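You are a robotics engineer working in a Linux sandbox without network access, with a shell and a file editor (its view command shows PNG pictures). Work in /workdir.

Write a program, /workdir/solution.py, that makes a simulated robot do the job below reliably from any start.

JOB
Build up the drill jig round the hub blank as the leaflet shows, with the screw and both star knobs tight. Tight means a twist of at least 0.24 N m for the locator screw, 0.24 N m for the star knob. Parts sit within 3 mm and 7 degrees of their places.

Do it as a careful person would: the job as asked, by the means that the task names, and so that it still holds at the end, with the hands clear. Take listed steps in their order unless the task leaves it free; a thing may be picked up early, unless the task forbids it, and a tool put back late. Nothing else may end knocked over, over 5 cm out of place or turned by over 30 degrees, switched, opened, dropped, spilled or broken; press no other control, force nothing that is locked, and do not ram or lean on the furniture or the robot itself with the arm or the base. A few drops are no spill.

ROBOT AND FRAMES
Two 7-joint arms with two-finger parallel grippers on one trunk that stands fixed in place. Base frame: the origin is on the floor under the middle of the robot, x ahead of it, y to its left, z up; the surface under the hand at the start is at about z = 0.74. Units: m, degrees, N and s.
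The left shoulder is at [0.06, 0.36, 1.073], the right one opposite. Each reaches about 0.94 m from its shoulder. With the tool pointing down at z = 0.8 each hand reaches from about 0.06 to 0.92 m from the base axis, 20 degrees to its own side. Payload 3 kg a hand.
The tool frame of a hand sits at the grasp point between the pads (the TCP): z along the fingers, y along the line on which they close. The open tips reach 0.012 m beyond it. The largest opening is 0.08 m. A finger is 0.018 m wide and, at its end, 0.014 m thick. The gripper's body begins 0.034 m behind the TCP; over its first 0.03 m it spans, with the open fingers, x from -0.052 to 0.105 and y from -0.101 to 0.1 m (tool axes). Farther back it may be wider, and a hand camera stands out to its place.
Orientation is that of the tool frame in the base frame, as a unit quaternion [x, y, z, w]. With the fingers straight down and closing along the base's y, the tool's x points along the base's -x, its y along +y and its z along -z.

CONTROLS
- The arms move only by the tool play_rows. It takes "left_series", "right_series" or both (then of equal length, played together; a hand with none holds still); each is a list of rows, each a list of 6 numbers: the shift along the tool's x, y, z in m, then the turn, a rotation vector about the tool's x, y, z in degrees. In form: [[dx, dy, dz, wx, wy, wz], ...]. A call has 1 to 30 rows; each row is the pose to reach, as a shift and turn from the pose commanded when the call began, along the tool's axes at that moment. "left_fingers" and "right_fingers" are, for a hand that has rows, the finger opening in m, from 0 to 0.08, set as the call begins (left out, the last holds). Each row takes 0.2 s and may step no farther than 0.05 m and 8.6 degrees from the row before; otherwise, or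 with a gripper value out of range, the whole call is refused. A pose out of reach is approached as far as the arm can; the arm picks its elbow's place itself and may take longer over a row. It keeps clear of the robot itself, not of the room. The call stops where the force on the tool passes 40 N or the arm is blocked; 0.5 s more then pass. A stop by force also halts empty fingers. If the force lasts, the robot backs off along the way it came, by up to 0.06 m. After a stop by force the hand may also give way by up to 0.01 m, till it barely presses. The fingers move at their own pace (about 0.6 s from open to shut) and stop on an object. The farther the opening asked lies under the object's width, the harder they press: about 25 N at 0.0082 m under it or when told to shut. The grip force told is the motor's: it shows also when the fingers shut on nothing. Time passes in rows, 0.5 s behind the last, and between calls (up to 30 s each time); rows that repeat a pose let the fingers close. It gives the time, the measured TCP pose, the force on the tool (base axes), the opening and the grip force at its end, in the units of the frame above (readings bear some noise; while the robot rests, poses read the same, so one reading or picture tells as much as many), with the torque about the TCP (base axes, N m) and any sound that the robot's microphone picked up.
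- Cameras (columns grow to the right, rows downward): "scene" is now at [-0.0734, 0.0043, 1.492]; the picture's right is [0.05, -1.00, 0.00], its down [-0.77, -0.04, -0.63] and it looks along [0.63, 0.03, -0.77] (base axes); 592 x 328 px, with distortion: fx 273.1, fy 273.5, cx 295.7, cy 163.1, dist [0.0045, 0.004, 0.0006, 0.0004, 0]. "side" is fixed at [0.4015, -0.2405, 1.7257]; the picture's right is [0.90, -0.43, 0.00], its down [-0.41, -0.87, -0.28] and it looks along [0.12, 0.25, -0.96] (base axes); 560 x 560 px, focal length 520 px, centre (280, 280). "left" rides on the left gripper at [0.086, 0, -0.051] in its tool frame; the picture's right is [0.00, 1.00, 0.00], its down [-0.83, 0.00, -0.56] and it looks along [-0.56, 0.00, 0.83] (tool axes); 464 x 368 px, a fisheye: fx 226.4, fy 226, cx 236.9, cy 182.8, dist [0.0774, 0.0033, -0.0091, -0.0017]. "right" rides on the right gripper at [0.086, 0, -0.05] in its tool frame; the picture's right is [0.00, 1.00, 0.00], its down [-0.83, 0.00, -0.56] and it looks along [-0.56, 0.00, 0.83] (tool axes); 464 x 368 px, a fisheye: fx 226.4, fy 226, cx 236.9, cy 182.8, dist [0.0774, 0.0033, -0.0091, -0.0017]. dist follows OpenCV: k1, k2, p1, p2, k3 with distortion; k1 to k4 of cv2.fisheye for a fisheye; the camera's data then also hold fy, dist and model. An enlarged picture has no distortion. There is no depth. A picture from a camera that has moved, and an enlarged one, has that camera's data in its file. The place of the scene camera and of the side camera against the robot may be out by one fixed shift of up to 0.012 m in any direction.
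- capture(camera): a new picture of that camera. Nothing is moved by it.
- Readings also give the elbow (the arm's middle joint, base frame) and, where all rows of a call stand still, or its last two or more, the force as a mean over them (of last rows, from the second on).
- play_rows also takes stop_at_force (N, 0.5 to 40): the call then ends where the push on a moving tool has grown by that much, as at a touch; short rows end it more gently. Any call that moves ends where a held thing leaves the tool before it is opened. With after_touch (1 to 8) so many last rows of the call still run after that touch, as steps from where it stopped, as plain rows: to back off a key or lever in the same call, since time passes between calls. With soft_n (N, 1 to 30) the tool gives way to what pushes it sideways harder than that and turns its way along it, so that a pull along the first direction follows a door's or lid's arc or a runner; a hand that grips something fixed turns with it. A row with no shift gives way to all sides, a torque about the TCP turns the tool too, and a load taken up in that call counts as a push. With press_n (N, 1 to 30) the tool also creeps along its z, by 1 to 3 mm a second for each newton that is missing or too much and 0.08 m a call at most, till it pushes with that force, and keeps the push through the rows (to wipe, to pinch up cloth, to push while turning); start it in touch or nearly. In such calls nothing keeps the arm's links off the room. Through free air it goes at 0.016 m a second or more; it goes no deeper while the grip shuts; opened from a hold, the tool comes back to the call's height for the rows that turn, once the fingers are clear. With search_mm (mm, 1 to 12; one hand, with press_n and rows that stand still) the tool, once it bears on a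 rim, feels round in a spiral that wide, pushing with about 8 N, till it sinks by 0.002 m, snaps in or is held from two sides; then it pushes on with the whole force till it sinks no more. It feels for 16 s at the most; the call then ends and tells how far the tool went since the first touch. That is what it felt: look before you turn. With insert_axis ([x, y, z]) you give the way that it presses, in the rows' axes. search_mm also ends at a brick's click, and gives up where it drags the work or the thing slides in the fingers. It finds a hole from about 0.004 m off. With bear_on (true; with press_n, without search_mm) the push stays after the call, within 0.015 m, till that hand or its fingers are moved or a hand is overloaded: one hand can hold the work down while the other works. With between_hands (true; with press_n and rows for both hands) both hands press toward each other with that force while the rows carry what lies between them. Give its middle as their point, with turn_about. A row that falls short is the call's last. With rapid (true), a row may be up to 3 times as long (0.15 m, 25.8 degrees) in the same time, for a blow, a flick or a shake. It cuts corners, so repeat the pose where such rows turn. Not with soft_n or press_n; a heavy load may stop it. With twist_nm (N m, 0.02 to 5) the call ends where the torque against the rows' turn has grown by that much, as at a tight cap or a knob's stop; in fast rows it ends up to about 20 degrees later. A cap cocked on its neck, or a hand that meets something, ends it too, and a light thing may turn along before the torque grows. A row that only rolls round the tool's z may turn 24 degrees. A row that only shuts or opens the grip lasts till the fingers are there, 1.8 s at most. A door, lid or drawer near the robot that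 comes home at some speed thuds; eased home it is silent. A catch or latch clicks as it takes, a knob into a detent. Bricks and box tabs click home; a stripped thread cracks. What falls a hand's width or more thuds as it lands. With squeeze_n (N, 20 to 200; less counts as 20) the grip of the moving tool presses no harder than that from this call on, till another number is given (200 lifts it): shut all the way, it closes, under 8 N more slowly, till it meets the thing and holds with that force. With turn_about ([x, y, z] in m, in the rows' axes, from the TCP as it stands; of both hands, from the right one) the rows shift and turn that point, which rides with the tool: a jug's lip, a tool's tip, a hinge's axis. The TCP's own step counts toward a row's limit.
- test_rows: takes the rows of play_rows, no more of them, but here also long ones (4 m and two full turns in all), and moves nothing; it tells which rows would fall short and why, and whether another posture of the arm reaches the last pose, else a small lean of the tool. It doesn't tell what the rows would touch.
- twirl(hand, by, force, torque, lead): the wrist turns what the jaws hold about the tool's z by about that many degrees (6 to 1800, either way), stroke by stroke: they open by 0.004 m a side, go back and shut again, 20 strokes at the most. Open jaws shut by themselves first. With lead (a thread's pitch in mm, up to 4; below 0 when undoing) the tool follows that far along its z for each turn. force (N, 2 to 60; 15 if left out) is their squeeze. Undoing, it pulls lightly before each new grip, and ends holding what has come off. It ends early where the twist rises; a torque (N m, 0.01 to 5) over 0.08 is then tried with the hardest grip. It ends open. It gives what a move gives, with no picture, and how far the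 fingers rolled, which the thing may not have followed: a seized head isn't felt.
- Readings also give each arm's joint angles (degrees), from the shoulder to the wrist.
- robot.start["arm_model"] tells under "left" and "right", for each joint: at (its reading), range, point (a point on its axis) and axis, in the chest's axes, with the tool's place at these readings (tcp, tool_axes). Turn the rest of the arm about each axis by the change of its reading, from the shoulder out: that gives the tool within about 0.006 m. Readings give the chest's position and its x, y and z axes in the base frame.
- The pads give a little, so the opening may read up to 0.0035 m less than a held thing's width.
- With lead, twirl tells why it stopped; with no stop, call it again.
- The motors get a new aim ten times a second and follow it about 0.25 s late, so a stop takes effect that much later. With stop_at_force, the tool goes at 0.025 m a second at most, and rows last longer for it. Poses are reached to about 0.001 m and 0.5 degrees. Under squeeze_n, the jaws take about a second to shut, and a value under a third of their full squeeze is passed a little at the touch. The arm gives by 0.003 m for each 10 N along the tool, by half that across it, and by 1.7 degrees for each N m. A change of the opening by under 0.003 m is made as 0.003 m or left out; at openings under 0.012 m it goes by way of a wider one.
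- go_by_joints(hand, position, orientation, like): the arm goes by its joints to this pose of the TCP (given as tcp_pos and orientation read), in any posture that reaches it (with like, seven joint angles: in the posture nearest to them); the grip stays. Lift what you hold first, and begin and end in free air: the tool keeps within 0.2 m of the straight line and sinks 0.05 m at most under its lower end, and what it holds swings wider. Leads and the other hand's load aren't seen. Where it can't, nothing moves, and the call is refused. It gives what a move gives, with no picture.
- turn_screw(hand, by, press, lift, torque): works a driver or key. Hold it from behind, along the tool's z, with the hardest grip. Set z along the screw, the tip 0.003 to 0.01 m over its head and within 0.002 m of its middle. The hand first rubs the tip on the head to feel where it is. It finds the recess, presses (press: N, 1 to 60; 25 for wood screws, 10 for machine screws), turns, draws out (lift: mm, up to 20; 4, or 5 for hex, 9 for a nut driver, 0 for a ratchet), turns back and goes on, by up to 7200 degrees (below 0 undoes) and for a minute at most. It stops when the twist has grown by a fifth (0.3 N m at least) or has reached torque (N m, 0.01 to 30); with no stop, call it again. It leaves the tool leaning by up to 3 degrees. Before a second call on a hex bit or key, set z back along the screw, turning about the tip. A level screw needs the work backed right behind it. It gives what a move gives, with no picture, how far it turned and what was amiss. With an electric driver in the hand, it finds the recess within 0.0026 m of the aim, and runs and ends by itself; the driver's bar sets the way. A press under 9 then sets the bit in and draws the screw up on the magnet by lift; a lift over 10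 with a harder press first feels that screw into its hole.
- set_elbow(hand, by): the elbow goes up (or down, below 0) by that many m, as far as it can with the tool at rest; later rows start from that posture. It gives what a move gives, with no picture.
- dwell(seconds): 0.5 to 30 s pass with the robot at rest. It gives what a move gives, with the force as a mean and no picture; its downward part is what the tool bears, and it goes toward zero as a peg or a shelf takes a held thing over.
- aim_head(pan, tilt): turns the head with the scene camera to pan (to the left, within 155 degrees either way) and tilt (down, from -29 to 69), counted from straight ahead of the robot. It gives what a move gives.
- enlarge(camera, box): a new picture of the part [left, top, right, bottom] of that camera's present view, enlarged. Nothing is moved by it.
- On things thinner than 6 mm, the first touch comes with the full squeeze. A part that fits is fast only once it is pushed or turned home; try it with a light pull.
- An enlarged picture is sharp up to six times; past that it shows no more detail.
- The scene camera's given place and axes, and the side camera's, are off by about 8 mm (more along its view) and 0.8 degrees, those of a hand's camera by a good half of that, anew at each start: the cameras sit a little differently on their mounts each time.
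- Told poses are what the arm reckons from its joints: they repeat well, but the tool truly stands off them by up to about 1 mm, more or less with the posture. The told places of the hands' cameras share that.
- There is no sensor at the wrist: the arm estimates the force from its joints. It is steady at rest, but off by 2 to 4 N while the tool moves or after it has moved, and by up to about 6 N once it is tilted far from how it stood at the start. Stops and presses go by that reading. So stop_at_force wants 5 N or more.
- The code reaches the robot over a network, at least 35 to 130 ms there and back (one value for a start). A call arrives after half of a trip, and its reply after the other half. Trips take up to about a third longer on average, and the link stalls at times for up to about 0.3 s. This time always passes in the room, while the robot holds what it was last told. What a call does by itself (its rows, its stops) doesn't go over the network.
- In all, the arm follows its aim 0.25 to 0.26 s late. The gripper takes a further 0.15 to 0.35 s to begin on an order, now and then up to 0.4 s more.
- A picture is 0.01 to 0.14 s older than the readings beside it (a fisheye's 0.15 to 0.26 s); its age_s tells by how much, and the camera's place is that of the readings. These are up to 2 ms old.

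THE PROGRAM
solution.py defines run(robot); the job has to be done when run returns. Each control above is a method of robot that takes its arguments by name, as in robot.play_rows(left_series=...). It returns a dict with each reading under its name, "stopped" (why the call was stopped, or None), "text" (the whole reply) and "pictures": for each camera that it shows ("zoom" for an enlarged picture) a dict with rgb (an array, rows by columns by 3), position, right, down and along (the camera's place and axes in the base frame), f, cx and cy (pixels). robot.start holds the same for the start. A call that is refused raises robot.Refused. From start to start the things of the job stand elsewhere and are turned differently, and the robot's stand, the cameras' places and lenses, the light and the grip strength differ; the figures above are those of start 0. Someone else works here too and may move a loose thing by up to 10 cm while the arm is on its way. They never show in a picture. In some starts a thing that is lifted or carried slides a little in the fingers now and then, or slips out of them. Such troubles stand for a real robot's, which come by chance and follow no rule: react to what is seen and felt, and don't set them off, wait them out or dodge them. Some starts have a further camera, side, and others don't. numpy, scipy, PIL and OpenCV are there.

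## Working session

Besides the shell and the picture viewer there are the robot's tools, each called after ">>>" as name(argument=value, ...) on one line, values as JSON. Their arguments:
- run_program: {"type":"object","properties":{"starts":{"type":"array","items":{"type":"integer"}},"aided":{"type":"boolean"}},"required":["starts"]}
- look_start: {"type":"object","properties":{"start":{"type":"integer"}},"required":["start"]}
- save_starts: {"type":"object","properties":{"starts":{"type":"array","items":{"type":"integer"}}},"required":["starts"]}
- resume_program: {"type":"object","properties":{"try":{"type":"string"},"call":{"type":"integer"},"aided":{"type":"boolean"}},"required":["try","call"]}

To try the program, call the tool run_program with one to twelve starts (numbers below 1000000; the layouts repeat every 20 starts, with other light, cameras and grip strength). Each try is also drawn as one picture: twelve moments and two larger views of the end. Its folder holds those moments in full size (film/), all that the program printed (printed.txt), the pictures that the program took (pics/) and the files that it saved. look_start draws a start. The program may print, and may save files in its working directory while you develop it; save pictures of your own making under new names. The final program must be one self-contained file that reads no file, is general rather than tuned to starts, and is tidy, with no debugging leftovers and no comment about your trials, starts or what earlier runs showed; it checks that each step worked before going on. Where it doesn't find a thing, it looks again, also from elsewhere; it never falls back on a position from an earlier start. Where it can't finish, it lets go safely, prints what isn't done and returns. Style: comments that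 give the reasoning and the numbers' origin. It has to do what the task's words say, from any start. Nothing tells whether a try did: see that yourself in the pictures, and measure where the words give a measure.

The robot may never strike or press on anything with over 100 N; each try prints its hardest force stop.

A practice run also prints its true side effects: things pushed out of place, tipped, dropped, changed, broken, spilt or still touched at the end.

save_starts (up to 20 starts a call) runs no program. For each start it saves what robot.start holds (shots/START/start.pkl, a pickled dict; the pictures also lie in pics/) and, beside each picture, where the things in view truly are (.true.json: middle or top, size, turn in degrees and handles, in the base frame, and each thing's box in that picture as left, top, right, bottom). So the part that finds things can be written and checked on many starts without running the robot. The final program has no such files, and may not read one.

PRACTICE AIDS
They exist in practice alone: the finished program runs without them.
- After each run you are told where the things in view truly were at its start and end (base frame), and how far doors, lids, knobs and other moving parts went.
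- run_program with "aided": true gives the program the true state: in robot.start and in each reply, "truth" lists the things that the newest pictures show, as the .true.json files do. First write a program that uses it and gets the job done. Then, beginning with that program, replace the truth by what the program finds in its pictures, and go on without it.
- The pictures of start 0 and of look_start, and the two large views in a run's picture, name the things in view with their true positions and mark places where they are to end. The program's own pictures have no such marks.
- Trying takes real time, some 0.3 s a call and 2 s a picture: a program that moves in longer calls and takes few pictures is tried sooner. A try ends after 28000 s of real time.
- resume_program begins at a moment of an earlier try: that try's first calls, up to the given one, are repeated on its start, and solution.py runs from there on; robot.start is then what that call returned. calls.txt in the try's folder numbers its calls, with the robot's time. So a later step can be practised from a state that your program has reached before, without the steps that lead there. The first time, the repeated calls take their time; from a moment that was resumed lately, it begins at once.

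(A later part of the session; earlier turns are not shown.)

View /tmp/m1.png

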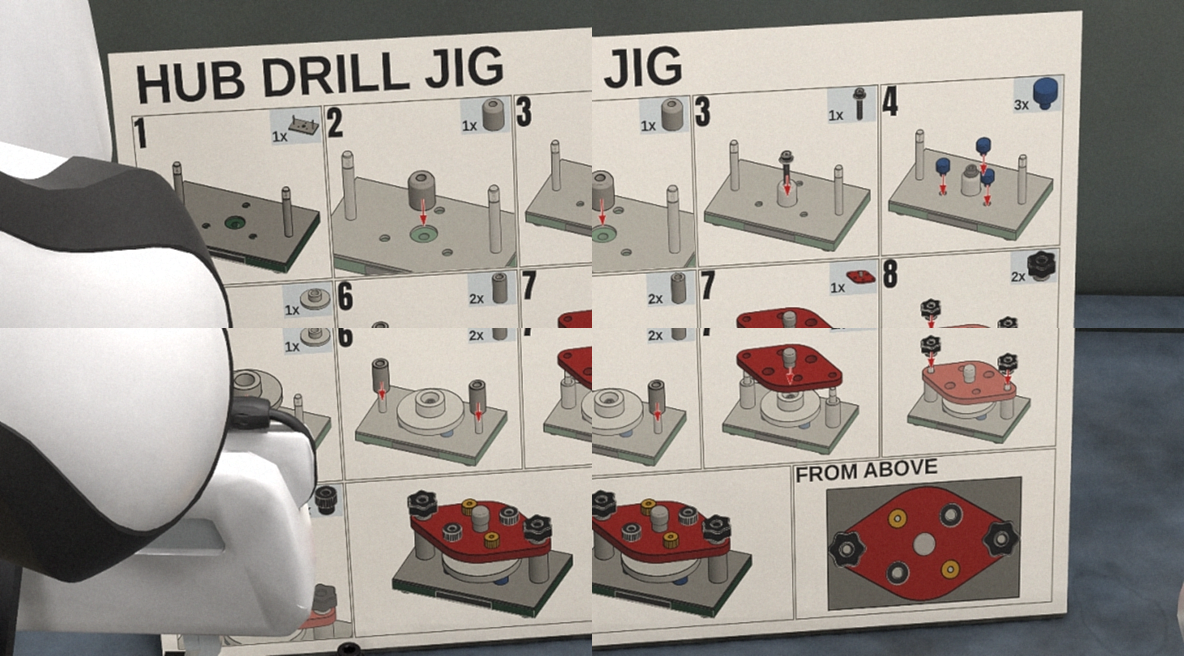

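View /tmp/m2.png

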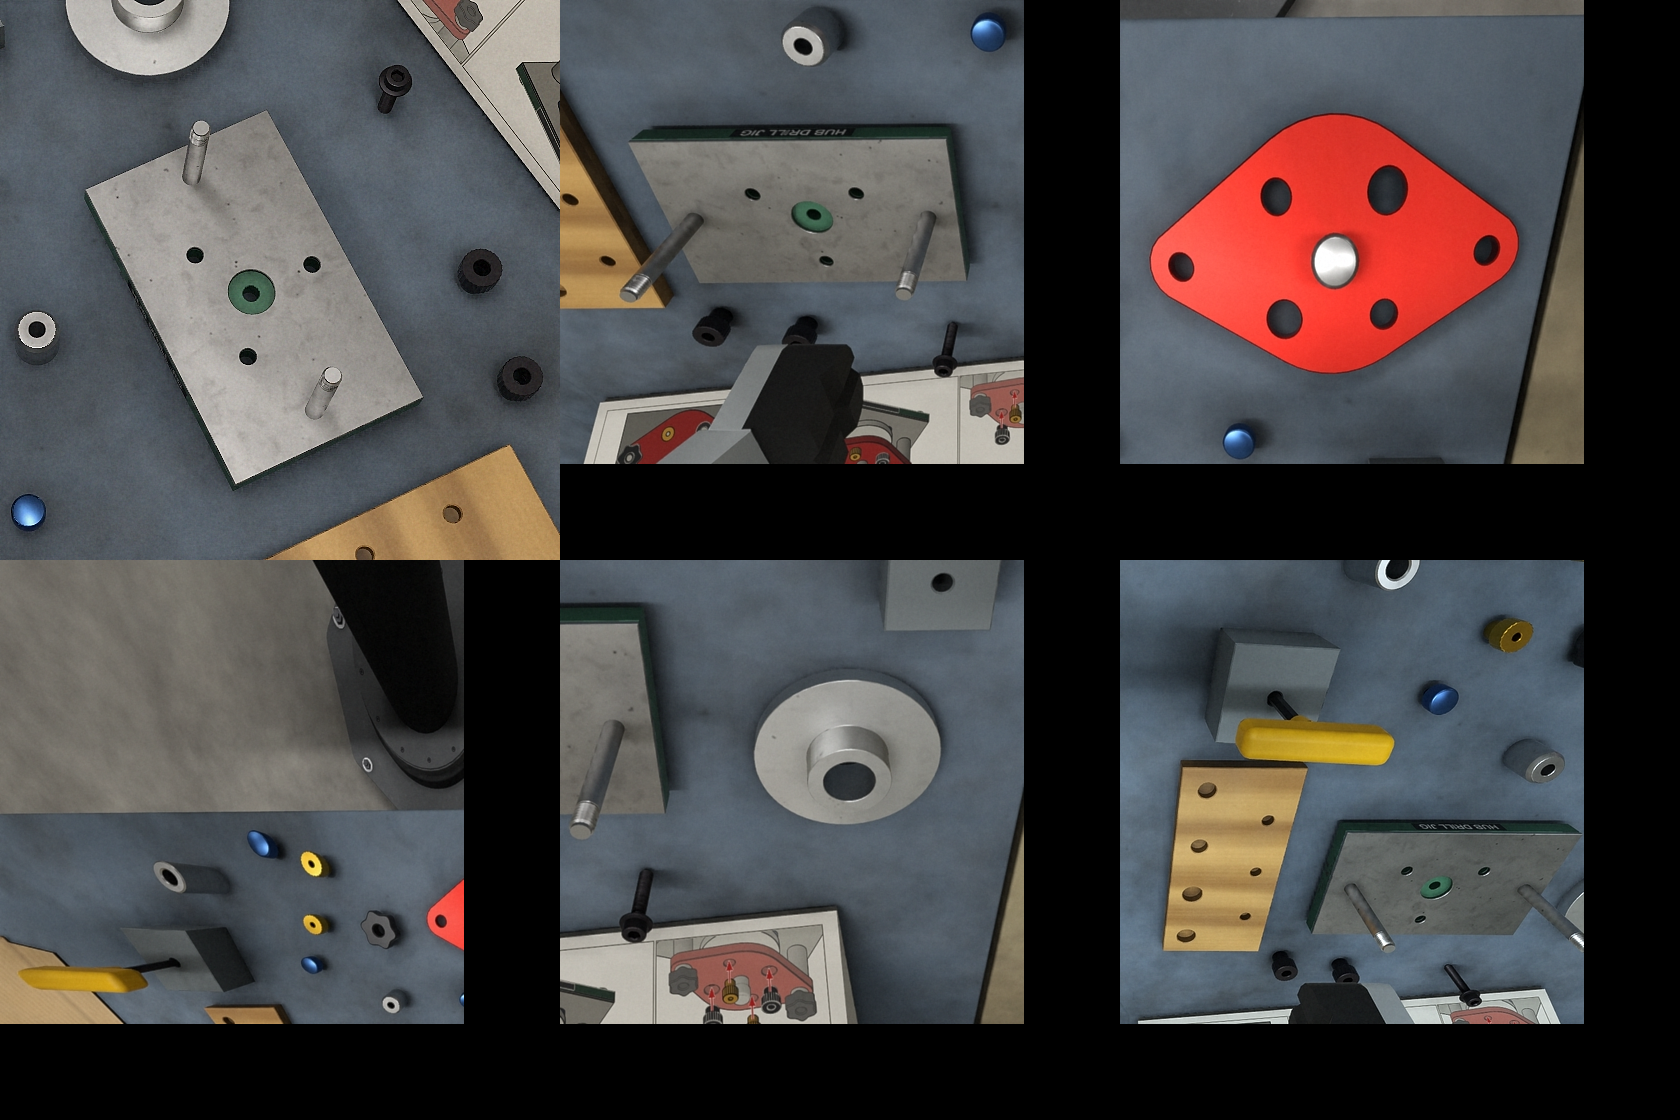

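```bash
cd /workdir; cat > /tmp/a.py <<'EOF'
import pickle, json, glob, numpy as np
from PIL import Image
for s in range(20):
    d=pickle.load(open(f'shots/{s}/start.pkl','rb'))
    print(s, list(d['pictures']), d['left_tcp_pos'], d['right_tcp_pos'], d['head pan, tilt'], d['chest position'], {k:(v['rgb'].shape, v['f']) for k,v in d['pictures'].items()})
    th={}
    for f in glob.glob(f'shots/{s}/pics/*.true.json'):
        for t in json.load(open(f))['things']:
            th[(t['name'],tuple(t['centre']))]=t
    for k in sorted(th): 
        t=th[k]; print('    ',t['name'],t['centre'],t['size'],t['yaw'],t['tilt'],t['foot_top_z'])
EOF
python3 /tmp/a.py | head -400
```

```text
0 ['scene', 'right', 'left', 'side'] [0.5036, 0.1694, 0.9833] [0.4527, -0.269, 1.0149] [2.7, 50.6] [0.0001, 0.0, 1.073] {'scene': ((328, 592, 3), 273.1), 'right': ((368, 464, 3), 226.4), 'left': ((368, 464, 3), 226.4), 'side': ((560, 560, 3), 520.5)}
     bush plate [0.433, 0.18, 0.759] [0.174, 0.104, 0.037] -88.0 0 [0.74, 0.777]
     centre locator [0.522, 0.037, 0.753] [0.024, 0.024, 0.027] 99.0 0 [0.74, 0.767]
     hub blank [0.663, 0.191, 0.754] [0.092, 0.092, 0.028] -134.0 0 [0.74, 0.768]
     jig base [0.635, 0.01, 0.783] [0.18, 0.11, 0.086] -90.0 0 [0.74, 0.826]
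     large drill bush [0.741, -0.092, 0.751] [0.022, 0.022, 0.022] -14.0 0 [0.74, 0.762]
     large drill bush [0.751, -0.03, 0.751] [0.022, 0.022, 0.022] 105.0 0 [0.74, 0.762]
     locator screw [0.755, 0.08, 0.761] [0.018, 0.018, 0.043] -90.0 0 [0.74, 0.783]
     rest button [0.375, -0.044, 0.749] [0.018, 0.018, 0.019] 58.0 0 [0.74, 0.759]
     rest button [0.478, -0.047, 0.749] [0.018, 0.018, 0.019] 29.0 0 [0.74, 0.759]
     rest button [0.52, 0.128, 0.749] [0.018, 0.018, 0.019] -4.0 0 [0.74, 0.759]
     small drill bush [0.389, -0.001, 0.751] [0.018, 0.018, 0.022] 37.0 0 [0.74, 0.762]
     small drill bush [0.437, -0.022, 0.751] [0.018, 0.018, 0.022] 158.0 0 [0.74, 0.762]
     spacer sleeve [0.399, -0.116, 0.761] [0.022, 0.022, 0.042] -118.0 0 [0.74, 0.782]
     spacer sleeve [0.595, -0.288, 0.761] [0.022, 0.022, 0.042] -159.0 0 [0.74, 0.782]
     star knob [0.443, 0.044, 0.751] [0.036, 0.031, 0.023] 73.0 0 [0.74, 0.763]
     star knob [0.628, -0.343, 0.751] [0.036, 0.031, 0.023] 81.0 0 [0.74, 0.763]
1 ['scene', 'right', 'left', 'side'] [0.5091, 0.1493, 1.0844] [0.5615, -0.3291, 1.0788] [2.3, 47.8] [0.0001, -0.0, 1.073] {'scene': ((328, 592, 3), 247.0), 'right': ((368, 464, 3), 226.4), 'left': ((368, 464, 3), 226.4), 'side': ((560, 560, 3), 713.7)}
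     bush plate [0.498, 0.146, 0.759] [0.174, 0.104, 0.037] 88.0 0 [0.74, 0.777]
     centre locator [0.466, -0.069, 0.753] [0.024, 0.024, 0.027] -70.0 0 [0.74, 0.767]
     hub blank [0.736, 0.211, 0.754] [0.092, 0.092, 0.028] -68.0 0 [0.74, 0.768]
     jig base [0.685, 0.01, 0.783] [0.18, 0.11, 0.086] -90.0 0 [0.74, 0.826]
     large drill bush [0.477, -0.121, 0.751] [0.022, 0.022, 0.022] 9.0 0 [0.74, 0.762]
     large drill bush [0.803, 0.005, 0.751] [0.022, 0.022, 0.022] 116.0 0 [0.74, 0.762]
     locator screw [0.527, -0.052, 0.761] [0.018, 0.018, 0.043] -98.0 0 [0.74, 0.783]
     rest button [0.582, -0.01, 0.749] [0.018, 0.018, 0.019] 16.0 0 [0.74, 0.759]
     rest button [0.583, 0.068, 0.749] [0.018, 0.018, 0.019] -161.0 0 [0.74, 0.759]
     rest button [0.785, -0.253, 0.749] [0.018, 0.018, 0.019] 95.0 0 [0.74, 0.759]
     small drill bush [0.638, -0.265, 0.751] [0.018, 0.018, 0.022] -33.0 0 [0.74, 0.762]
     small drill bush [0.866, -0.244, 0.751] [0.018, 0.018, 0.022] -143.0 0 [0.74, 0.762]
     spacer sleeve [0.802, -0.069, 0.761] [0.022, 0.022, 0.042] 119.0 0 [0.74, 0.782]
     spacer sleeve [0.802, 0.068, 0.761] [0.022, 0.022, 0.042] -102.0 0 [0.74, 0.782]
     star knob [0.518, -0.01, 0.751] [0.036, 0.031, 0.023] 2.0 0 [0.74, 0.763]
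     star knob [0.529, -0.286, 0.751] [0.036, 0.031, 0.023] -175.0 0 [0.74, 0.763]
2 ['scene', 'right', 'left', 'side'] [0.5745, 0.1963, 1.0165] [0.4664, -0.2679, 1.0792] [-6.5, 48.9] [0.0001, -0.0002, 1.073] {'scene': ((328, 592, 3), 199.5), 'right': ((368, 464, 3), 226.4), 'left': ((368, 464, 3), 226.4), 'side': ((560, 560, 3), 652.4)}
     bush plate [0.5, 0.105, 0.759] [0.174, 0.104, 0.037] -90.0 0 [0.74, 0.777]
     centre locator [0.778, -0.115, 0.753] [0.024, 0.024, 0.027] 133.0 0 [0.74, 0.767]
     hub blank [0.747, 0.127, 0.754] [0.092, 0.092, 0.028] -103.0 0 [0.74, 0.768]
     jig base [0.685, -0.04, 0.783] [0.18, 0.11, 0.086] -90.0 0 [0.74, 0.826]
     large drill bush [0.805, -0.184, 0.751] [0.022, 0.022, 0.022] -143.0 0 [0.74, 0.762]
     large drill bush [0.806, -0.273, 0.751] [0.022, 0.022, 0.022] 47.0 0 [0.74, 0.762]
     locator screw [0.579, -0.056, 0.761] [0.018, 0.018, 0.043] 36.0 0 [0.74, 0.783]
     rest button [0.481, -0.162, 0.749] [0.018, 0.018, 0.019] 0.0 0 [0.74, 0.759]
     rest button [0.513, -0.328, 0.749] [0.018, 0.018, 0.019] -9.0 0 [0.74, 0.759]
     rest button [0.789, -0.023, 0.749] [0.018, 0.018, 0.019] 56.0 0 [0.74, 0.759]
     small drill bush [0.59, -0.124, 0.751] [0.018, 0.018, 0.022] 147.0 0 [0.74, 0.762]
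     small drill bush [0.623, -0.311, 0.751] [0.018, 0.018, 0.022] 95.0 0 [0.74, 0.762]
     spacer sleeve [0.413, 0.075, 0.761] [0.022, 0.022, 0.042] -107.0 0 [0.74, 0.782]
     spacer sleeve [0.418, 0.002, 0.761] [0.022, 0.022, 0.042] -116.0 0 [0.74, 0.782]
     star knob [0.518, -0.036, 0.751] [0.036, 0.031, 0.023] 85.0 0 [0.74, 0.763]
     star knob [0.525, -0.108, 0.751] [0.036, 0.031, 0.023] 169.0 0 [0.74, 0.763]
3 ['scene', 'right', 'left', 'side'] [0.5423, 0.1929, 1.0781] [0.5024, -0.1934, 1.0048] [7.6, 49.3] [-0.0001, 0.0001, 1.0729] {'scene': ((328, 592, 3), 197.2), 'right': ((368, 464, 3), 226.4), 'left': ((368, 464, 3), 226.4), 'side': ((560, 560, 3), 578.3)}
     bush plate [0.438, 0.217, 0.759] [0.174, 0.104, 0.037] 107.0 0 [0.74, 0.777]
     centre locator [0.632, 0.309, 0.753] [0.024, 0.024, 0.027] -42.0 0 [0.74, 0.767]
     hub blank [0.725, 0.213, 0.754] [0.092, 0.092, 0.028] -89.0 0 [0.74, 0.768]
     jig base [0.635, 0.06, 0.783] [0.18, 0.11, 0.086] -90.0 0 [0.74, 0.826]
     large drill bush [0.638, -0.218, 0.751] [0.022, 0.022, 0.022] 17.0 0 [0.74, 0.762]
     large drill bush [0.683, -0.212, 0.751] [0.022, 0.022, 0.022] 47.0 0 [0.74, 0.762]
     locator screw [0.77, 0.031, 0.761] [0.018, 0.018, 0.043] -16.0 0 [0.74, 0.783]
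     rest button [0.498, -0.065, 0.749] [0.018, 0.018, 0.019] -62.0 0 [0.74, 0.759]
     rest button [0.754, -0.084, 0.749] [0.018, 0.018, 0.019] 88.0 0 [0.74, 0.759]
     rest button [0.77, -0.183, 0.749] [0.018, 0.018, 0.019] 52.0 0 [0.74, 0.759]
     small drill bush [0.43, 0.059, 0.751] [0.018, 0.018, 0.022] 122.0 0 [0.74, 0.762]
     small drill bush [0.746, -0.019, 0.751] [0.018, 0.018, 0.022] -163.0 0 [0.74, 0.762]
     spacer sleeve [0.403, -0.03, 0.761] [0.022, 0.022, 0.042] -168.0 0 [0.74, 0.782]
     spacer sleeve [0.599, 0.194, 0.761] [0.022, 0.022, 0.042] -13.0 0 [0.74, 0.782]
     star knob [0.478, -0.224, 0.751] [0.036, 0.031, 0.023] 136.0 0 [0.74, 0.763]
     star knob [0.524, 0.028, 0.751] [0.036, 0.031, 0.023] 48.0 0 [0.74, 0.763]
4 ['scene', 'right', 'left', 'side'] [0.407, 0.0535, 1.0861] [0.5571, -0.3971, 1.038] [-8.0, 55.8] [0.0002, -0.0001, 1.0731] {'scene': ((328, 592, 3), 204.7), 'right': ((368, 464, 3), 226.4), 'left': ((368, 464, 3), 226.4), 'side': ((560, 560, 3), 683.0)}
     bush plate [0.318, 0.063, 0.759] [0.174, 0.104, 0.037] -58.0 0 [0.74, 0.777]
     centre locator [0.329, -0.078, 0.753] [0.024, 0.024, 0.027] 103.0 0 [0.74, 0.767]
     hub blank [0.611, 0.096, 0.754] [0.092, 0.092, 0.028] 16.0 0 [0.74, 0.768]
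     jig base [0.535, -0.09, 0.783] [0.18, 0.11, 0.086] -90.0 0 [0.74, 0.826]
     large drill bush [0.633, -0.343, 0.751] [0.022, 0.022, 0.022] -26.0 0 [0.74, 0.762]
     large drill bush [0.66, -0.189, 0.751] [0.022, 0.022, 0.022] 70.0 0 [0.74, 0.762]
     locator screw [0.374, -0.263, 0.761] [0.018, 0.018, 0.043] 167.0 0 [0.74, 0.783]
     rest button [0.496, -0.413, 0.749] [0.018, 0.018, 0.019] -172.0 0 [0.74, 0.759]
     rest button [0.66, -0.014, 0.749] [0.018, 0.018, 0.019] -117.0 0 [0.74, 0.759]
     rest button [0.661, -0.234, 0.749] [0.018, 0.018, 0.019] 126.0 0 [0.74, 0.759]
     small drill bush [0.471, 0.035, 0.751] [0.018, 0.018, 0.022] -75.0 0 [0.74, 0.762]
     small drill bush [0.577, -0.393, 0.751] [0.018, 0.018, 0.022] 106.0 0 [0.74, 0.762]
     spacer sleeve [0.354, -0.383, 0.761] [0.022, 0.022, 0.042] -31.0 0 [0.74, 0.782]
     spacer sleeve [0.66, -0.122, 0.761] [0.022, 0.022, 0.042] 125.0 0 [0.74, 0.782]
     star knob [0.395, -0.174, 0.751] [0.036, 0.031, 0.023] 121.0 0 [0.74, 0.763]
     star knob [0.43, -0.098, 0.751] [0.036, 0.031, 0.023] 39.0 0 [0.74, 0.763]
5 ['scene', 'right', 'left', 'side'] [0.5726, 0.2039, 1.0421] [0.6205, -0.2169, 1.0914] [-1.0, 50.5] [-0.0001, -0.0001, 1.0731] {'scene': ((328, 592, 3), 226.7), 'right': ((368, 464, 3), 226.4), 'left': ((368, 464, 3), 226.4), 'side': ((560, 560, 3), 616.0)}
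     bush plate [0.446, 0.21, 0.759] [0.174, 0.104, 0.037] -91.0 0 [0.74, 0.777]
     centre locator [0.526, -0.067, 0.753] [0.024, 0.024, 0.027] 151.0 0 [0.74, 0.767]
     hub blank [0.66, 0.223, 0.754] [0.092, 0.092, 0.028] -22.0 0 [0.74, 0.768]
     jig base [0.635, 0.01, 0.783] [0.18, 0.11, 0.086] -90.0 0 [0.74, 0.826]
     large drill bush [0.403, 0.028, 0.751] [0.022, 0.022, 0.022] -165.0 0 [0.74, 0.762]
     large drill bush [0.689, -0.257, 0.751] [0.022, 0.022, 0.022] -74.0 0 [0.74, 0.762]
     locator screw [0.728, -0.015, 0.761] [0.018, 0.018, 0.043] -129.0 0 [0.74, 0.783]
     rest button [0.468, -0.071, 0.749] [0.018, 0.018, 0.019] 163.0 0 [0.74, 0.759]
     rest button [0.512, 0.064, 0.749] [0.018, 0.018, 0.019] 92.0 0 [0.74, 0.759]
     rest button [0.757, -0.236, 0.749] [0.018, 0.018, 0.019] 163.0 0 [0.74, 0.759]
     small drill bush [0.446, -0.124, 0.751] [0.018, 0.018, 0.022] -90.0 0 [0.74, 0.762]
     small drill bush [0.571, 0.145, 0.751] [0.018, 0.018, 0.022] -109.0 0 [0.74, 0.762]
     spacer sleeve [0.473, -0.289, 0.761] [0.022, 0.022, 0.042] -171.0 0 [0.74, 0.782]
     spacer sleeve [0.606, -0.25, 0.761] [0.022, 0.022, 0.042] 146.0 0 [0.74, 0.782]
     star knob [0.385, -0.104, 0.751] [0.036, 0.031, 0.023] -138.0 0 [0.74, 0.763]
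     star knob [0.464, -0.021, 0.751] [0.036, 0.031, 0.023] -24.0 0 [0.74, 0.763]
6 ['scene', 'right', 'left', 'side'] [0.5284, 0.2418, 1.0381] [0.5178, -0.1436, 1.0136] [9.4, 49.3] [0.0, 0.0001, 1.073] {'scene': ((328, 592, 3), 262.2), 'right': ((368, 464, 3), 226.4), 'left': ((368, 464, 3), 226.4), 'side': ((560, 560, 3), 574.4)}
     bush plate [0.434, 0.304, 0.759] [0.174, 0.104, 0.037] 84.0 0 [0.74, 0.777]
     centre locator [0.447, 0.106, 0.753] [0.024, 0.024, 0.027] -80.0 0 [0.74, 0.767]
     hub blank [0.648, 0.218, 0.754] [0.092, 0.092, 0.028] -99.0 0 [0.74, 0.768]
     jig base [0.635, 0.06, 0.783] [0.18, 0.11, 0.086] -90.0 0 [0.74, 0.826]
     large drill bush [0.589, -0.223, 0.751] [0.022, 0.022, 0.022] -152.0 0 [0.74, 0.762]
     large drill bush [0.748, 0.131, 0.751] [0.022, 0.022, 0.022] -139.0 0 [0.74, 0.762]
     locator screw [0.419, 0.153, 0.761] [0.018, 0.018, 0.043] -146.0 0 [0.74, 0.783]
     rest button [0.461, -0.183, 0.749] [0.018, 0.018, 0.019] -37.0 0 [0.74, 0.759]
     rest button [0.76, -0.081, 0.749] [0.018, 0.018, 0.019] 175.0 0 [0.74, 0.759]
     rest button [0.794, -0.183, 0.749] [0.018, 0.018, 0.019] -168.0 0 [0.74, 0.759]
     small drill bush [0.472, -0.053, 0.751] [0.018, 0.018, 0.022] 72.0 0 [0.74, 0.762]
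     small drill bush [0.691, -0.221, 0.751] [0.018, 0.018, 0.022] 15.0 0 [0.74, 0.762]
     spacer sleeve [0.385, 0.102, 0.761] [0.022, 0.022, 0.042] -179.0 0 [0.74, 0.782]
     spacer sleeve [0.488, 0.181, 0.761] [0.022, 0.022, 0.042] -77.0 0 [0.74, 0.782]
     star knob [0.443, 0.009, 0.751] [0.036, 0.031, 0.023] 12.0 0 [0.74, 0.763]
     star knob [0.512, 0.005, 0.751] [0.036, 0.031, 0.023] -29.0 0 [0.74, 0.763]
7 ['scene', 'right', 'left', 'side'] [0.5567, 0.1419, 1.0214] [0.5478, -0.3746, 1.0064] [1.9, 55.8] [0.0002, -0.0001, 1.073] {'scene': ((328, 592, 3), 263.9), 'right': ((368, 464, 3), 226.4), 'left': ((368, 464, 3), 226.4), 'side': ((560, 560, 3), 769.3)}
     bush plate [0.322, 0.244, 0.759] [0.174, 0.104, 0.037] -122.0 0 [0.74, 0.777]
     centre locator [0.632, 0.065, 0.753] [0.024, 0.024, 0.027] 57.0 0 [0.74, 0.767]
     hub blank [0.558, 0.182, 0.754] [0.092, 0.092, 0.028] -78.0 0 [0.74, 0.768]
     jig base [0.535, 0.01, 0.783] [0.18, 0.11, 0.086] -90.0 0 [0.74, 0.826]
     large drill bush [0.442, -0.053, 0.751] [0.022, 0.022, 0.022] 60.0 0 [0.74, 0.762]
     large drill bush [0.579, -0.287, 0.751] [0.022, 0.022, 0.022] 71.0 0 [0.74, 0.762]
     locator screw [0.565, 0.267, 0.761] [0.018, 0.018, 0.043] 43.0 0 [0.74, 0.783]
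     rest button [0.352, 0.032, 0.749] [0.018, 0.018, 0.019] -118.0 0 [0.74, 0.759]
     rest button [0.633, -0.013, 0.749] [0.018, 0.018, 0.019] -26.0 0 [0.74, 0.759]
     rest button [0.641, 0.149, 0.749] [0.018, 0.018, 0.019] 81.0 0 [0.74, 0.759]
     small drill bush [0.303, -0.054, 0.751] [0.018, 0.018, 0.022] -160.0 0 [0.74, 0.762]
     small drill bush [0.474, -0.252, 0.751] [0.018, 0.018, 0.022] 68.0 0 [0.74, 0.762]
     spacer sleeve [0.293, 0.089, 0.761] [0.022, 0.022, 0.042] -42.0 0 [0.74, 0.782]
     spacer sleeve [0.397, -0.175, 0.761] [0.022, 0.022, 0.042] 162.0 0 [0.74, 0.782]
     star knob [0.391, -0.27, 0.751] [0.036, 0.031, 0.023] -13.0 0 [0.74, 0.763]
     star knob [0.648, -0.071, 0.751] [0.036, 0.031, 0.023] -140.0 0 [0.74, 0.763]
8 ['scene', 'right', 'left', 'side'] [0.4798, 0.0714, 1.0463] [0.4, -0.3265, 1.0725] [-13.0, 56.4] [0.0, -0.0001, 1.0729] {'scene': ((328, 592, 3), 218.5), 'right': ((368, 464, 3), 226.4), 'left': ((368, 464, 3), 226.4), 'side': ((560, 560, 3), 691.3)}
     bush plate [0.335, 0.11, 0.759] [0.174, 0.104, 0.037] -84.0 0 [0.74, 0.777]
     centre locator [0.638, -0.05, 0.753] [0.024, 0.024, 0.027] -9.0 0 [0.74, 0.767]
     hub blank [0.556, 0.134, 0.754] [0.092, 0.092, 0.028] -100.0 0 [0.74, 0.768]
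     jig base [0.535, -0.04, 0.783] [0.18, 0.11, 0.086] -90.0 0 [0.74, 0.826]
     large drill bush [0.577, -0.312, 0.751] [0.022, 0.022, 0.022] -141.0 0 [0.74, 0.762]
     large drill bush [0.628, 0.024, 0.751] [0.022, 0.022, 0.022] -81.0 0 [0.74, 0.762]
     locator screw [0.66, 0.069, 0.761] [0.018, 0.018, 0.043] -179.0 0 [0.74, 0.783]
     rest button [0.385, -0.108, 0.749] [0.018, 0.018, 0.019] 95.0 0 [0.74, 0.759]
     rest button [0.43, -0.319, 0.749] [0.018, 0.018, 0.019] -87.0 0 [0.74, 0.759]
     rest button [0.646, -0.101, 0.749] [0.018, 0.018, 0.019] 172.0 0 [0.74, 0.759]
     small drill bush [0.455, -0.354, 0.751] [0.018, 0.018, 0.022] -173.0 0 [0.74, 0.762]
     small drill bush [0.475, 0.098, 0.751] [0.018, 0.018, 0.022] -124.0 0 [0.74, 0.762]
     spacer sleeve [0.277, -0.093, 0.761] [0.022, 0.022, 0.042] -113.0 0 [0.74, 0.782]
     spacer sleeve [0.308, -0.019, 0.761] [0.022, 0.022, 0.042] 109.0 0 [0.74, 0.782]
     star knob [0.335, -0.148, 0.751] [0.036, 0.031, 0.023] -51.0 0 [0.74, 0.763]
     star knob [0.407, -0.025, 0.751] [0.036, 0.031, 0.023] 163.0 0 [0.74, 0.763]
9 ['scene', 'right', 'left', 'side'] [0.5496, 0.1491, 1.0299] [0.5428, -0.3391, 1.0415] [3.3, 54.6] [-0.0001, -0.0001, 1.0731] {'scene': ((328, 592, 3), 270.5), 'right': ((368, 464, 3), 226.4), 'left': ((368, 464, 3), 226.4), 'side': ((560, 560, 3), 652.2)}
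     bush plate [0.347, 0.179, 0.759] [0.174, 0.104, 0.037] -91.0 0 [0.74, 0.777]
     centre locator [0.29, -0.125, 0.753] [0.024, 0.024, 0.027] -171.0 0 [0.74, 0.767]
     hub blank [0.61, 0.212, 0.754] [0.092, 0.092, 0.028] -103.0 0 [0.74, 0.768]
     jig base [0.535, 0.01, 0.783] [0.18, 0.11, 0.086] -90.0 0 [0.74, 0.826]
< truncated lines 159-181 >
...0.018, 0.019] -109.0 0 [0.74, 0.759]
     small drill bush [0.503, -0.15, 0.751] [0.018, 0.018, 0.022] 85.0 0 [0.74, 0.762]
     small drill bush [0.644, -0.018, 0.751] [0.018, 0.018, 0.022] -161.0 0 [0.74, 0.762]
     spacer sleeve [0.34, 0.177, 0.761] [0.022, 0.022, 0.042] -100.0 0 [0.74, 0.782]
     spacer sleeve [0.383, 0.061, 0.761] [0.022, 0.022, 0.042] -122.0 0 [0.74, 0.782]
     star knob [0.397, 0.11, 0.751] [0.036, 0.031, 0.023] 171.0 0 [0.74, 0.763]
     star knob [0.561, -0.197, 0.751] [0.036, 0.031, 0.023] -150.0 0 [0.74, 0.763]
11 ['scene', 'right', 'left', 'side'] [0.5727, 0.2073, 1.0461] [0.4871, -0.2353, 1.0315] [-3.2, 51.1] [-0.0001, 0.0001, 1.073] {'scene': ((328, 592, 3), 208.5), 'right': ((368, 464, 3), 226.4), 'left': ((368, 464, 3), 226.4), 'side': ((560, 560, 3), 593.3)}
     bush plate [0.412, 0.159, 0.759] [0.174, 0.104, 0.037] -77.0 0 [0.74, 0.777]
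     centre locator [0.486, 0.013, 0.753] [0.024, 0.024, 0.027] -9.0 0 [0.74, 0.767]
     hub blank [0.664, 0.194, 0.754] [0.092, 0.092, 0.028] -177.0 0 [0.74, 0.768]
     jig base [0.635, 0.01, 0.783] [0.18, 0.11, 0.086] -90.0 0 [0.74, 0.826]
     large drill bush [0.457, -0.195, 0.751] [0.022, 0.022, 0.022] 96.0 0 [0.74, 0.762]
     large drill bush [0.725, -0.241, 0.751] [0.022, 0.022, 0.022] -70.0 0 [0.74, 0.762]
     locator screw [0.528, 0.043, 0.761] [0.018, 0.018, 0.043] 64.0 0 [0.74, 0.783]
     rest button [0.411, 0.022, 0.749] [0.018, 0.018, 0.019] 90.0 0 [0.74, 0.759]
     rest button [0.424, -0.121, 0.749] [0.018, 0.018, 0.019] 113.0 0 [0.74, 0.759]
     rest button [0.729, 0.074, 0.749] [0.018, 0.018, 0.019] 175.0 0 [0.74, 0.759]
     small drill bush [0.462, -0.065, 0.751] [0.018, 0.018, 0.022] 48.0 0 [0.74, 0.762]
     small drill bush [0.567, 0.159, 0.751] [0.018, 0.018, 0.022] 109.0 0 [0.74, 0.762]
     spacer sleeve [0.614, -0.281, 0.761] [0.022, 0.022, 0.042] -27.0 0 [0.74, 0.782]
     spacer sleeve [0.74, -0.045, 0.761] [0.022, 0.022, 0.042] 99.0 0 [0.74, 0.782]
     star knob [0.413, -0.037, 0.751] [0.036, 0.031, 0.023] -4.0 0 [0.74, 0.763]
     star knob [0.538, -0.082, 0.751] [0.036, 0.031, 0.023] -162.0 0 [0.74, 0.763]
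12 ['scene', 'right', 'left', 'side'] [0.5791, 0.099, 0.9849] [0.5597, -0.3795, 1.0146] [2.1, 47.8] [0.0001, 0.0001, 1.0731] {'scene': ((328, 592, 3), 234.8), 'right': ((368, 464, 3), 226.4), 'left': ((368, 464, 3), 226.4), 'side': ((560, 560, 3), 637.3)}
     bush plate [0.505, 0.137, 0.759] [0.174, 0.104, 0.037] -85.0 0 [0.74, 0.777]
     centre locator [0.615, 0.094, 0.753] [0.024, 0.024, 0.027] -1.0 0 [0.74, 0.767]
     hub blank [0.725, 0.157, 0.754] [0.092, 0.092, 0.028] 35.0 0 [0.74, 0.768]
     jig base [0.685, -0.04, 0.783] [0.18, 0.11, 0.086] -90.0 0 [0.74, 0.826]
     large drill bush [0.514, -0.333, 0.751] [0.022, 0.022, 0.022] -130.0 0 [0.74, 0.762]
     large drill bush [0.778, -0.323, 0.751] [0.022, 0.022, 0.022] -129.0 0 [0.74, 0.762]
     locator screw [0.453, -0.08, 0.761] [0.018, 0.018, 0.043] 50.0 0 [0.74, 0.783]
     rest button [0.724, -0.245, 0.755] [0.018, 0.018, 0.019] -141.0 0 [0.746, 0.765]
     rest button [0.761, -0.37, 0.749] [0.018, 0.018, 0.019] 115.0 0 [0.74, 0.759]
     rest button [0.776, -0.191, 0.749] [0.018, 0.018, 0.019] -78.0 90 [0.736, 0.761]
     small drill bush [0.514, -0.134, 0.751] [0.018, 0.018, 0.022] 27.0 0 [0.74, 0.762]
     small drill bush [0.787, -0.06, 0.751] [0.018, 0.018, 0.022] -127.0 0 [0.74, 0.762]
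     spacer sleeve [0.569, -0.139, 0.761] [0.022, 0.022, 0.042] 26.0 0 [0.74, 0.782]
     spacer sleeve [0.711, -0.363, 0.761] [0.022, 0.022, 0.042] -135.0 0 [0.74, 0.782]
     star knob [0.459, 0.009, 0.751] [0.036, 0.031, 0.023] -105.0 0 [0.74, 0.763]
     star knob [0.573, -0.018, 0.751] [0.036, 0.031, 0.023] -118.0 0 [0.74, 0.763]
13 ['scene', 'right', 'left', 'side'] [0.5551, 0.2431, 1.0233] [0.5407, -0.2393, 1.0896] [12.2, 55.3] [0.0, -0.0001, 1.0728] {'scene': ((328, 592, 3), 256.1), 'right': ((368, 464, 3), 226.4), 'left': ((368, 464, 3), 226.4), 'side': ((560, 560, 3), 631.0)}
     bush plate [0.318, 0.256, 0.759] [0.174, 0.104, 0.037] -125.0 0 [0.74, 0.777]
     centre locator [0.457, 0.203, 0.753] [0.024, 0.024, 0.027] 107.0 0 [0.74, 0.767]
     hub blank [0.612, 0.226, 0.754] [0.092, 0.092, 0.028] 2.0 0 [0.74, 0.768]
     jig base [0.535, 0.06, 0.783] [0.18, 0.11, 0.086] -90.0 0 [0.74, 0.826]
     large drill bush [0.642, -0.046, 0.751] [0.022, 0.022, 0.022] 163.0 0 [0.74, 0.762]
     large drill bush [0.646, 0.009, 0.751] [0.022, 0.022, 0.022] -66.0 0 [0.74, 0.762]
     locator screw [0.412, 0.04, 0.761] [0.018, 0.018, 0.043] 97.0 0 [0.74, 0.783]
     rest button [0.416, 0.125, 0.749] [0.018, 0.018, 0.019] 157.0 0 [0.74, 0.759]
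     rest button [0.518, -0.226, 0.749] [0.018, 0.018, 0.019] 151.0 0 [0.74, 0.759]
     rest button [0.519, -0.274, 0.749] [0.018, 0.018, 0.019] -155.0 0 [0.74, 0.759]
     small drill bush [0.37, -0.083, 0.751] [0.018, 0.018, 0.022] 165.0 0 [0.74, 0.762]
     small drill bush [0.435, -0.034, 0.751] [0.018, 0.018, 0.022] -70.0 0 [0.74, 0.762]
     spacer sleeve [0.293, -0.1, 0.761] [0.022, 0.022, 0.042] -94.0 0 [0.74, 0.782]
     spacer sleeve [0.563, -0.2, 0.761] [0.022, 0.022, 0.042] 154.0 0 [0.74, 0.782]
     star knob [0.314, 0.082, 0.751] [0.036, 0.031, 0.023] -172.0 0 [0.74, 0.763]
     star knob [0.666, -0.174, 0.751] [0.036, 0.031, 0.023] 156.0 0 [0.74, 0.763]
14 ['scene', 'right', 'left', 'side'] [0.4848, 0.0099, 1.028] [0.4803, -0.4369, 1.0313] [-9.0, 56.2] [-0.0001, -0.0003, 1.0731] {'scene': ((328, 592, 3), 215.0), 'right': ((368, 464, 3), 226.4), 'left': ((368, 464, 3), 226.4), 'side': ((560, 560, 3), 587.3)}
     bush plate [0.347, 0.113, 0.759] [0.174, 0.104, 0.037] -91.0 0 [0.74, 0.777]
     centre locator [0.318, -0.135, 0.753] [0.024, 0.024, 0.027] -36.0 0 [0.74, 0.767]
     hub blank [0.567, 0.204, 0.754] [0.092, 0.092, 0.028] -62.0 0 [0.74, 0.768]
     jig base [0.535, -0.04, 0.783] [0.18, 0.11, 0.086] -90.0 0 [0.74, 0.826]
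     large drill bush [0.268, -0.161, 0.751] [0.022, 0.022, 0.022] 28.0 0 [0.74, 0.762]
     large drill bush [0.41, -0.321, 0.751] [0.022, 0.022, 0.022] 119.0 0 [0.74, 0.762]
     locator screw [0.419, -0.016, 0.761] [0.018, 0.018, 0.043] 178.0 0 [0.74, 0.783]
     rest button [0.479, -0.298, 0.749] [0.018, 0.018, 0.019] 64.0 0 [0.74, 0.759]
     rest button [0.597, -0.318, 0.749] [0.018, 0.018, 0.019] -52.0 0 [0.74, 0.759]
     rest button [0.612, 0.085, 0.749] [0.018, 0.018, 0.019] 135.0 0 [0.74, 0.759]
     small drill bush [0.28, -0.068, 0.751] [0.018, 0.018, 0.022] 162.0 0 [0.74, 0.762]
     small drill bush [0.638, 0.015, 0.751] [0.018, 0.018, 0.022] -115.0 0 [0.74, 0.762]
     spacer sleeve [0.408, -0.127, 0.761] [0.022, 0.022, 0.042] 174.0 0 [0.74, 0.782]
     spacer sleeve [0.441, 0.094, 0.761] [0.022, 0.022, 0.042] 65.0 0 [0.74, 0.782]
     star knob [0.355, -0.016, 0.751] [0.036, 0.031, 0.023] -38.0 0 [0.74, 0.763]
     star knob [0.535, -0.355, 0.751] [0.036, 0.031, 0.023] -111.0 0 [0.74, 0.763]
15 ['scene', 'right', 'left', 'side'] [0.5178, 0.1944, 1.0582] [0.5279, -0.236, 1.0268] [-4.6, 53.4] [0.0, 0.0, 1.073] {'scene': ((328, 592, 3), 197.5), 'right': ((368, 464, 3), 226.4), 'left': ((368, 464, 3), 226.4), 'side': ((560, 560, 3), 650.4)}
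     bush plate [0.395, 0.22, 0.759] [0.174, 0.104, 0.037] 105.0 0 [0.74, 0.777]
     centre locator [0.447, 0.07, 0.753] [0.024, 0.024, 0.027] 39.0 0 [0.74, 0.767]
     hub blank [0.61, 0.191, 0.754] [0.092, 0.092, 0.028] 173.0 0 [0.74, 0.768]
     jig base [0.585, 0.01, 0.783] [0.18, 0.11, 0.086] -90.0 0 [0.74, 0.826]
     large drill bush [0.58, -0.308, 0.751] [0.022, 0.022, 0.022] 67.0 0 [0.74, 0.762]
     large drill bush [0.712, -0.114, 0.751] [0.022, 0.022, 0.022] 63.0 0 [0.74, 0.762]
     locator screw [0.366, 0.093, 0.761] [0.018, 0.018, 0.043] -70.0 0 [0.74, 0.783]
     rest button [0.402, 0.012, 0.749] [0.018, 0.018, 0.019] 156.0 0 [0.74, 0.759]
     rest button [0.441, -0.036, 0.749] [0.018, 0.018, 0.019] 66.0 0 [0.74, 0.759]
     rest button [0.683, -0.019, 0.749] [0.018, 0.018, 0.019] -73.0 0 [0.74, 0.759]
     small drill bush [0.476, -0.251, 0.751] [0.018, 0.018, 0.022] -36.0 0 [0.74, 0.762]
     small drill bush [0.5, 0.069, 0.751] [0.018, 0.018, 0.022] 168.0 0 [0.74, 0.762]
     spacer sleeve [0.484, -0.056, 0.761] [0.022, 0.022, 0.042] 72.0 0 [0.74, 0.782]
     spacer sleeve [0.707, -0.288, 0.761] [0.022, 0.022, 0.042] 118.0 0 [0.74, 0.782]
     star knob [0.325, -0.046, 0.751] [0.036, 0.031, 0.023] -60.0 0 [0.74, 0.763]
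     star knob [0.407, -0.098, 0.751] [0.036, 0.031, 0.023] 156.0 0 [0.74, 0.763]
16 ['scene', 'right', 'left', 'side'] [0.5582, 0.3554, 0.9843] [0.5309, -0.1116, 1.0121] [6.8, 51.0] [-0.0, -0.0001, 1.0729] {'scene': ((328, 592, 3), 275.7), 'right': ((368, 464, 3), 226.4), 'left': ((368, 464, 3), 226.4), 'side': ((560, 560, 3), 694.0)}
     bush plate [0.391, 0.286, 0.759] [0.174, 0.104, 0.037] -89.0 0 [0.74, 0.777]
     centre locator [0.52, 0.241, 0.753] [0.024, 0.024, 0.027] 84.0 0 [0.74, 0.767]
     hub blank [0.701, 0.337, 0.754] [0.092, 0.092, 0.028] -170.0 0 [0.74, 0.768]
     jig base [0.585, 0.11, 0.783] [0.18, 0.11, 0.086] -90.0 0 [0.74, 0.826]
     large drill bush [0.406, 0.098, 0.751] [0.022, 0.022, 0.022] 159.0 0 [0.74, 0.762]
     large drill bush [0.421, -0.002, 0.751] [0.022, 0.022, 0.022] -115.0 0 [0.74, 0.762]
     locator screw [0.481, 0.233, 0.761] [0.018, 0.018, 0.043] -75.0 0 [0.74, 0.783]
     rest button [0.49, 0.087, 0.749] [0.018, 0.018, 0.019] 10.0 0 [0.74, 0.759]
     rest button [0.571, 0.289, 0.749] [0.018, 0.018, 0.019] -114.0 0 [0.74, 0.759]
     rest button [0.682, -0.154, 0.749] [0.018, 0.018, 0.019] 28.0 0 [0.74, 0.759]
     small drill bush [0.484, 0.024, 0.751] [0.018, 0.018, 0.022] 32.0 0 [0.74, 0.762]
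     small drill bush [0.489, 0.136, 0.751] [0.018, 0.018, 0.022] 50.0 0 [0.74, 0.762]
     spacer sleeve [0.539, -0.168, 0.761] [0.022, 0.022, 0.042] -113.0 0 [0.74, 0.782]
     spacer sleeve [0.588, -0.224, 0.761] [0.022, 0.022, 0.042] 101.0 0 [0.74, 0.782]
     star knob [0.351, 0.1, 0.751] [0.036, 0.031, 0.023] 31.0 0 [0.74, 0.763]
     star knob [0.684, 0.103, 0.751] [0.036, 0.031, 0.023] -1.0 0 [0.74, 0.763]
17 ['scene', 'right', 'left', 'side'] [0.6212, 0.3042, 0.9881] [0.5725, -0.2764, 1.016] [6.5, 52.5] [-0.0001, -0.0001, 1.0731] {'scene': ((328, 592, 3), 211.2), 'right': ((368, 464, 3), 226.4), 'left': ((368, 464, 3), 226.4), 'side': ((560, 560, 3), 616.5)}
     bush plate [0.377, 0.189, 0.759] [0.174, 0.104, 0.037] 126.0 0 [0.74, 0.777]
     centre locator [0.533, 0.182, 0.753] [0.024, 0.024, 0.027] -106.0 0 [0.74, 0.767]
     hub blank [0.63, 0.249, 0.754] [0.092, 0.092, 0.028] 152.0 0 [0.74, 0.768]
     jig base [0.585, 0.06, 0.783] [0.18, 0.11, 0.086] -90.0 0 [0.74, 0.826]
     large drill bush [0.58, -0.217, 0.751] [0.022, 0.022, 0.022] 110.0 0 [0.74, 0.762]
     large drill bush [0.728, -0.227, 0.751] [0.022, 0.022, 0.022] 70.0 0 [0.74, 0.762]
     locator screw [0.72, 0.121, 0.761] [0.018, 0.018, 0.043] 150.0 0 [0.74, 0.783]
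     rest button [0.357, 0.046, 0.749] [0.018, 0.018, 0.019] -10.0 0 [0.74, 0.759]
     rest button [0.635, -0.187, 0.749] [0.018, 0.018, 0.019] 175.0 0 [0.74, 0.759]
     rest button [0.743, -0.176, 0.749] [0.018, 0.018, 0.019] 127.0 0 [0.74, 0.759]
     small drill bush [0.4, -0.041, 0.751] [0.018, 0.018, 0.022] 49.0 0 [0.74, 0.762]
     small drill bush [0.711, 0.065, 0.751] [0.018, 0.018, 0.022] -25.0 0 [0.74, 0.762]
     spacer sleeve [0.448, -0.027, 0.761] [0.022, 0.022, 0.042] 28.0 0 [0.74, 0.782]
     spacer sleeve [0.677, 0.12, 0.761] [0.022, 0.022, 0.042] 27.0 0 [0.74, 0.782]
     star knob [0.404, -0.137, 0.751] [0.036, 0.031, 0.023] -148.0 0 [0.74, 0.763]
     star knob [0.451, 0.043, 0.751] [0.036, 0.031, 0.023] 173.0 0 [0.74, 0.763]
18 ['scene', 'right', 'left', 'side'] [0.5279, 0.1489, 1.0687] [0.5313, -0.3728, 0.9911] [-6.0, 51.5] [-0.0001, 0.0001, 1.073] {'scene': ((328, 592, 3), 199.9), 'right': ((368, 464, 3), 226.4), 'left': ((368, 464, 3), 226.4), 'side': ((560, 560, 3), 599.4)}
     bush plate [0.432, 0.163, 0.759] [0.174, 0.104, 0.037] 115.0 0 [0.74, 0.777]
     centre locator [0.606, 0.165, 0.753] [0.024, 0.024, 0.027] 73.0 0 [0.74, 0.767]
     hub blank [0.685, 0.267, 0.754] [0.092, 0.092, 0.028] -12.0 0 [0.74, 0.768]
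     jig base [0.635, 0.01, 0.783] [0.18, 0.11, 0.086] -90.0 0 [0.74, 0.826]
     large drill bush [0.725, -0.087, 0.751] [0.022, 0.022, 0.022] -10.0 0 [0.74, 0.762]
     large drill bush [0.733, -0.308, 0.751] [0.022, 0.022, 0.022] 165.0 0 [0.74, 0.762]
     locator screw [0.509, -0.092, 0.761] [0.018, 0.018, 0.043] -42.0 0 [0.74, 0.783]
     rest button [0.46, -0.293, 0.749] [0.018, 0.018, 0.019] 78.0 0 [0.74, 0.759]
     rest button [0.477, -0.217, 0.749] [0.018, 0.018, 0.019] -161.0 0 [0.74, 0.759]
     rest button [0.808, -0.246, 0.749] [0.018, 0.018, 0.019] 29.0 0 [0.74, 0.759]
     small drill bush [0.673, -0.298, 0.751] [0.018, 0.018, 0.022] -10.0 0 [0.74, 0.762]
     small drill bush [0.685, -0.259, 0.751] [0.018, 0.018, 0.022] 48.0 0 [0.74, 0.762]
     spacer sleeve [0.492, -0.017, 0.761] [0.022, 0.022, 0.042] 41.0 0 [0.74, 0.782]
     spacer sleeve [0.496, 0.034, 0.761] [0.022, 0.022, 0.042] -10.0 0 [0.74, 0.782]
     star knob [0.389, -0.076, 0.751] [0.036, 0.031, 0.023] 172.0 0 [0.74, 0.763]
     star knob [0.456, -0.102, 0.751] [0.036, 0.031, 0.023] -7.0 0 [0.74, 0.763]
19 ['scene', 'right', 'left', 'side'] [0.552, 0.2838, 1.0818] [0.5891, -0.1299, 1.0481] [2.8, 50.6] [-0.0, 0.0, 1.0728] {'scene': ((328, 592, 3), 202.6), 'right': ((368, 464, 3), 226.4), 'left': ((368, 464, 3), 226.4), 'side': ((560, 560, 3), 701.0)}
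     bush plate [0.43, 0.245, 0.759] [0.174, 0.104, 0.037] 93.0 0 [0.74, 0.777]
     centre locator [0.535, 0.159, 0.753] [0.024, 0.024, 0.027] -120.0 0 [0.74, 0.767]
     hub blank [0.688, 0.294, 0.754] [0.092, 0.092, 0.028] 56.0 0 [0.74, 0.768]
     jig base [0.635, 0.06, 0.783] [0.18, 0.11, 0.086] -90.0 0 [0.74, 0.826]
     large drill bush [0.414, -0.003, 0.751] [0.022, 0.022, 0.022] 74.0 0 [0.74, 0.762]
     large drill bush [0.414, 0.056, 0.751] [0.022, 0.022, 0.022] 3.0 0 [0.74, 0.762]
     locator screw [0.534, -0.022, 0.761] [0.018, 0.018, 0.043] 178.0 0 [0.74, 0.783]
     rest button [0.466, -0.215, 0.749] [0.018, 0.018, 0.019] -111.0 0 [0.74, 0.759]
     rest button [0.598, -0.225, 0.749] [0.018, 0.018, 0.019] 103.0 0 [0.74, 0.759]
     rest button [0.641, -0.202, 0.749] [0.018, 0.018, 0.019] -145.0 0 [0.74, 0.759]
     small drill bush [0.53, 0.045, 0.751] [0.018, 0.018, 0.022] -128.0 0 [0.74, 0.762]
     small drill bush [0.72, -0.216, 0.751] [0.018, 0.018, 0.022] -2.0 0 [0.74, 0.762]
     spacer sleeve [0.467, 0.016, 0.761] [0.022, 0.022, 0.042] 123.0 0 [0.74, 0.782]
     spacer sleeve [0.547, 0.09, 0.761] [0.022, 0.022, 0.042] -179.0 0 [0.74, 0.782]
     star knob [0.412, -0.061, 0.751] [0.036, 0.031, 0.023] 173.0 0 [0.74, 0.763]
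     star knob [0.461, 0.113, 0.751] [0.036, 0.031, 0.023] 60.0 0 [0.74, 0.763]
```

```bash
cd /workdir; cat > /tmp/b.py <<'EOF'
import pickle, json, glob, numpy as np
from PIL import Image, ImageDraw
for g in range(0,20,6):
    M=Image.new('RGB',(3*560,2*560))
    for k,s in enumerate(range(g,min(g+6,20))):
        d=pickle.load(open(f'shots/{s}/start.pkl','rb'))
        p=d['pictures'].get('side',d['pictures']['scene'])
        im=Image.fromarray(p['rgb']); ImageDraw.Draw(im).text((5,5),str(s),fill=(255,255,0))
        M.paste(im,((k%3)*560,(k//3)*560))
    M.save(f'/tmp/side{g}.png')
M=Image.new('RGB',(3*592,7*328))
for s in range(20):
    d=pickle.load(open(f'shots/{s}/start.pkl','rb'))
    im=Image.fromarray(d['pictures']['scene']['rgb']); ImageDraw.Draw(im).text((5,5),str(s),fill=(255,255,0))
    M.paste(im,((s%3)*592,(s//3)*328))
M.crop((0,0,1776,328*4)).save('/tmp/sc0.png');M.crop((0,328*4,1776,328*7)).save('/tmp/sc1.png')
EOF
python3 /tmp/b.py
```

```text
(no output)
```

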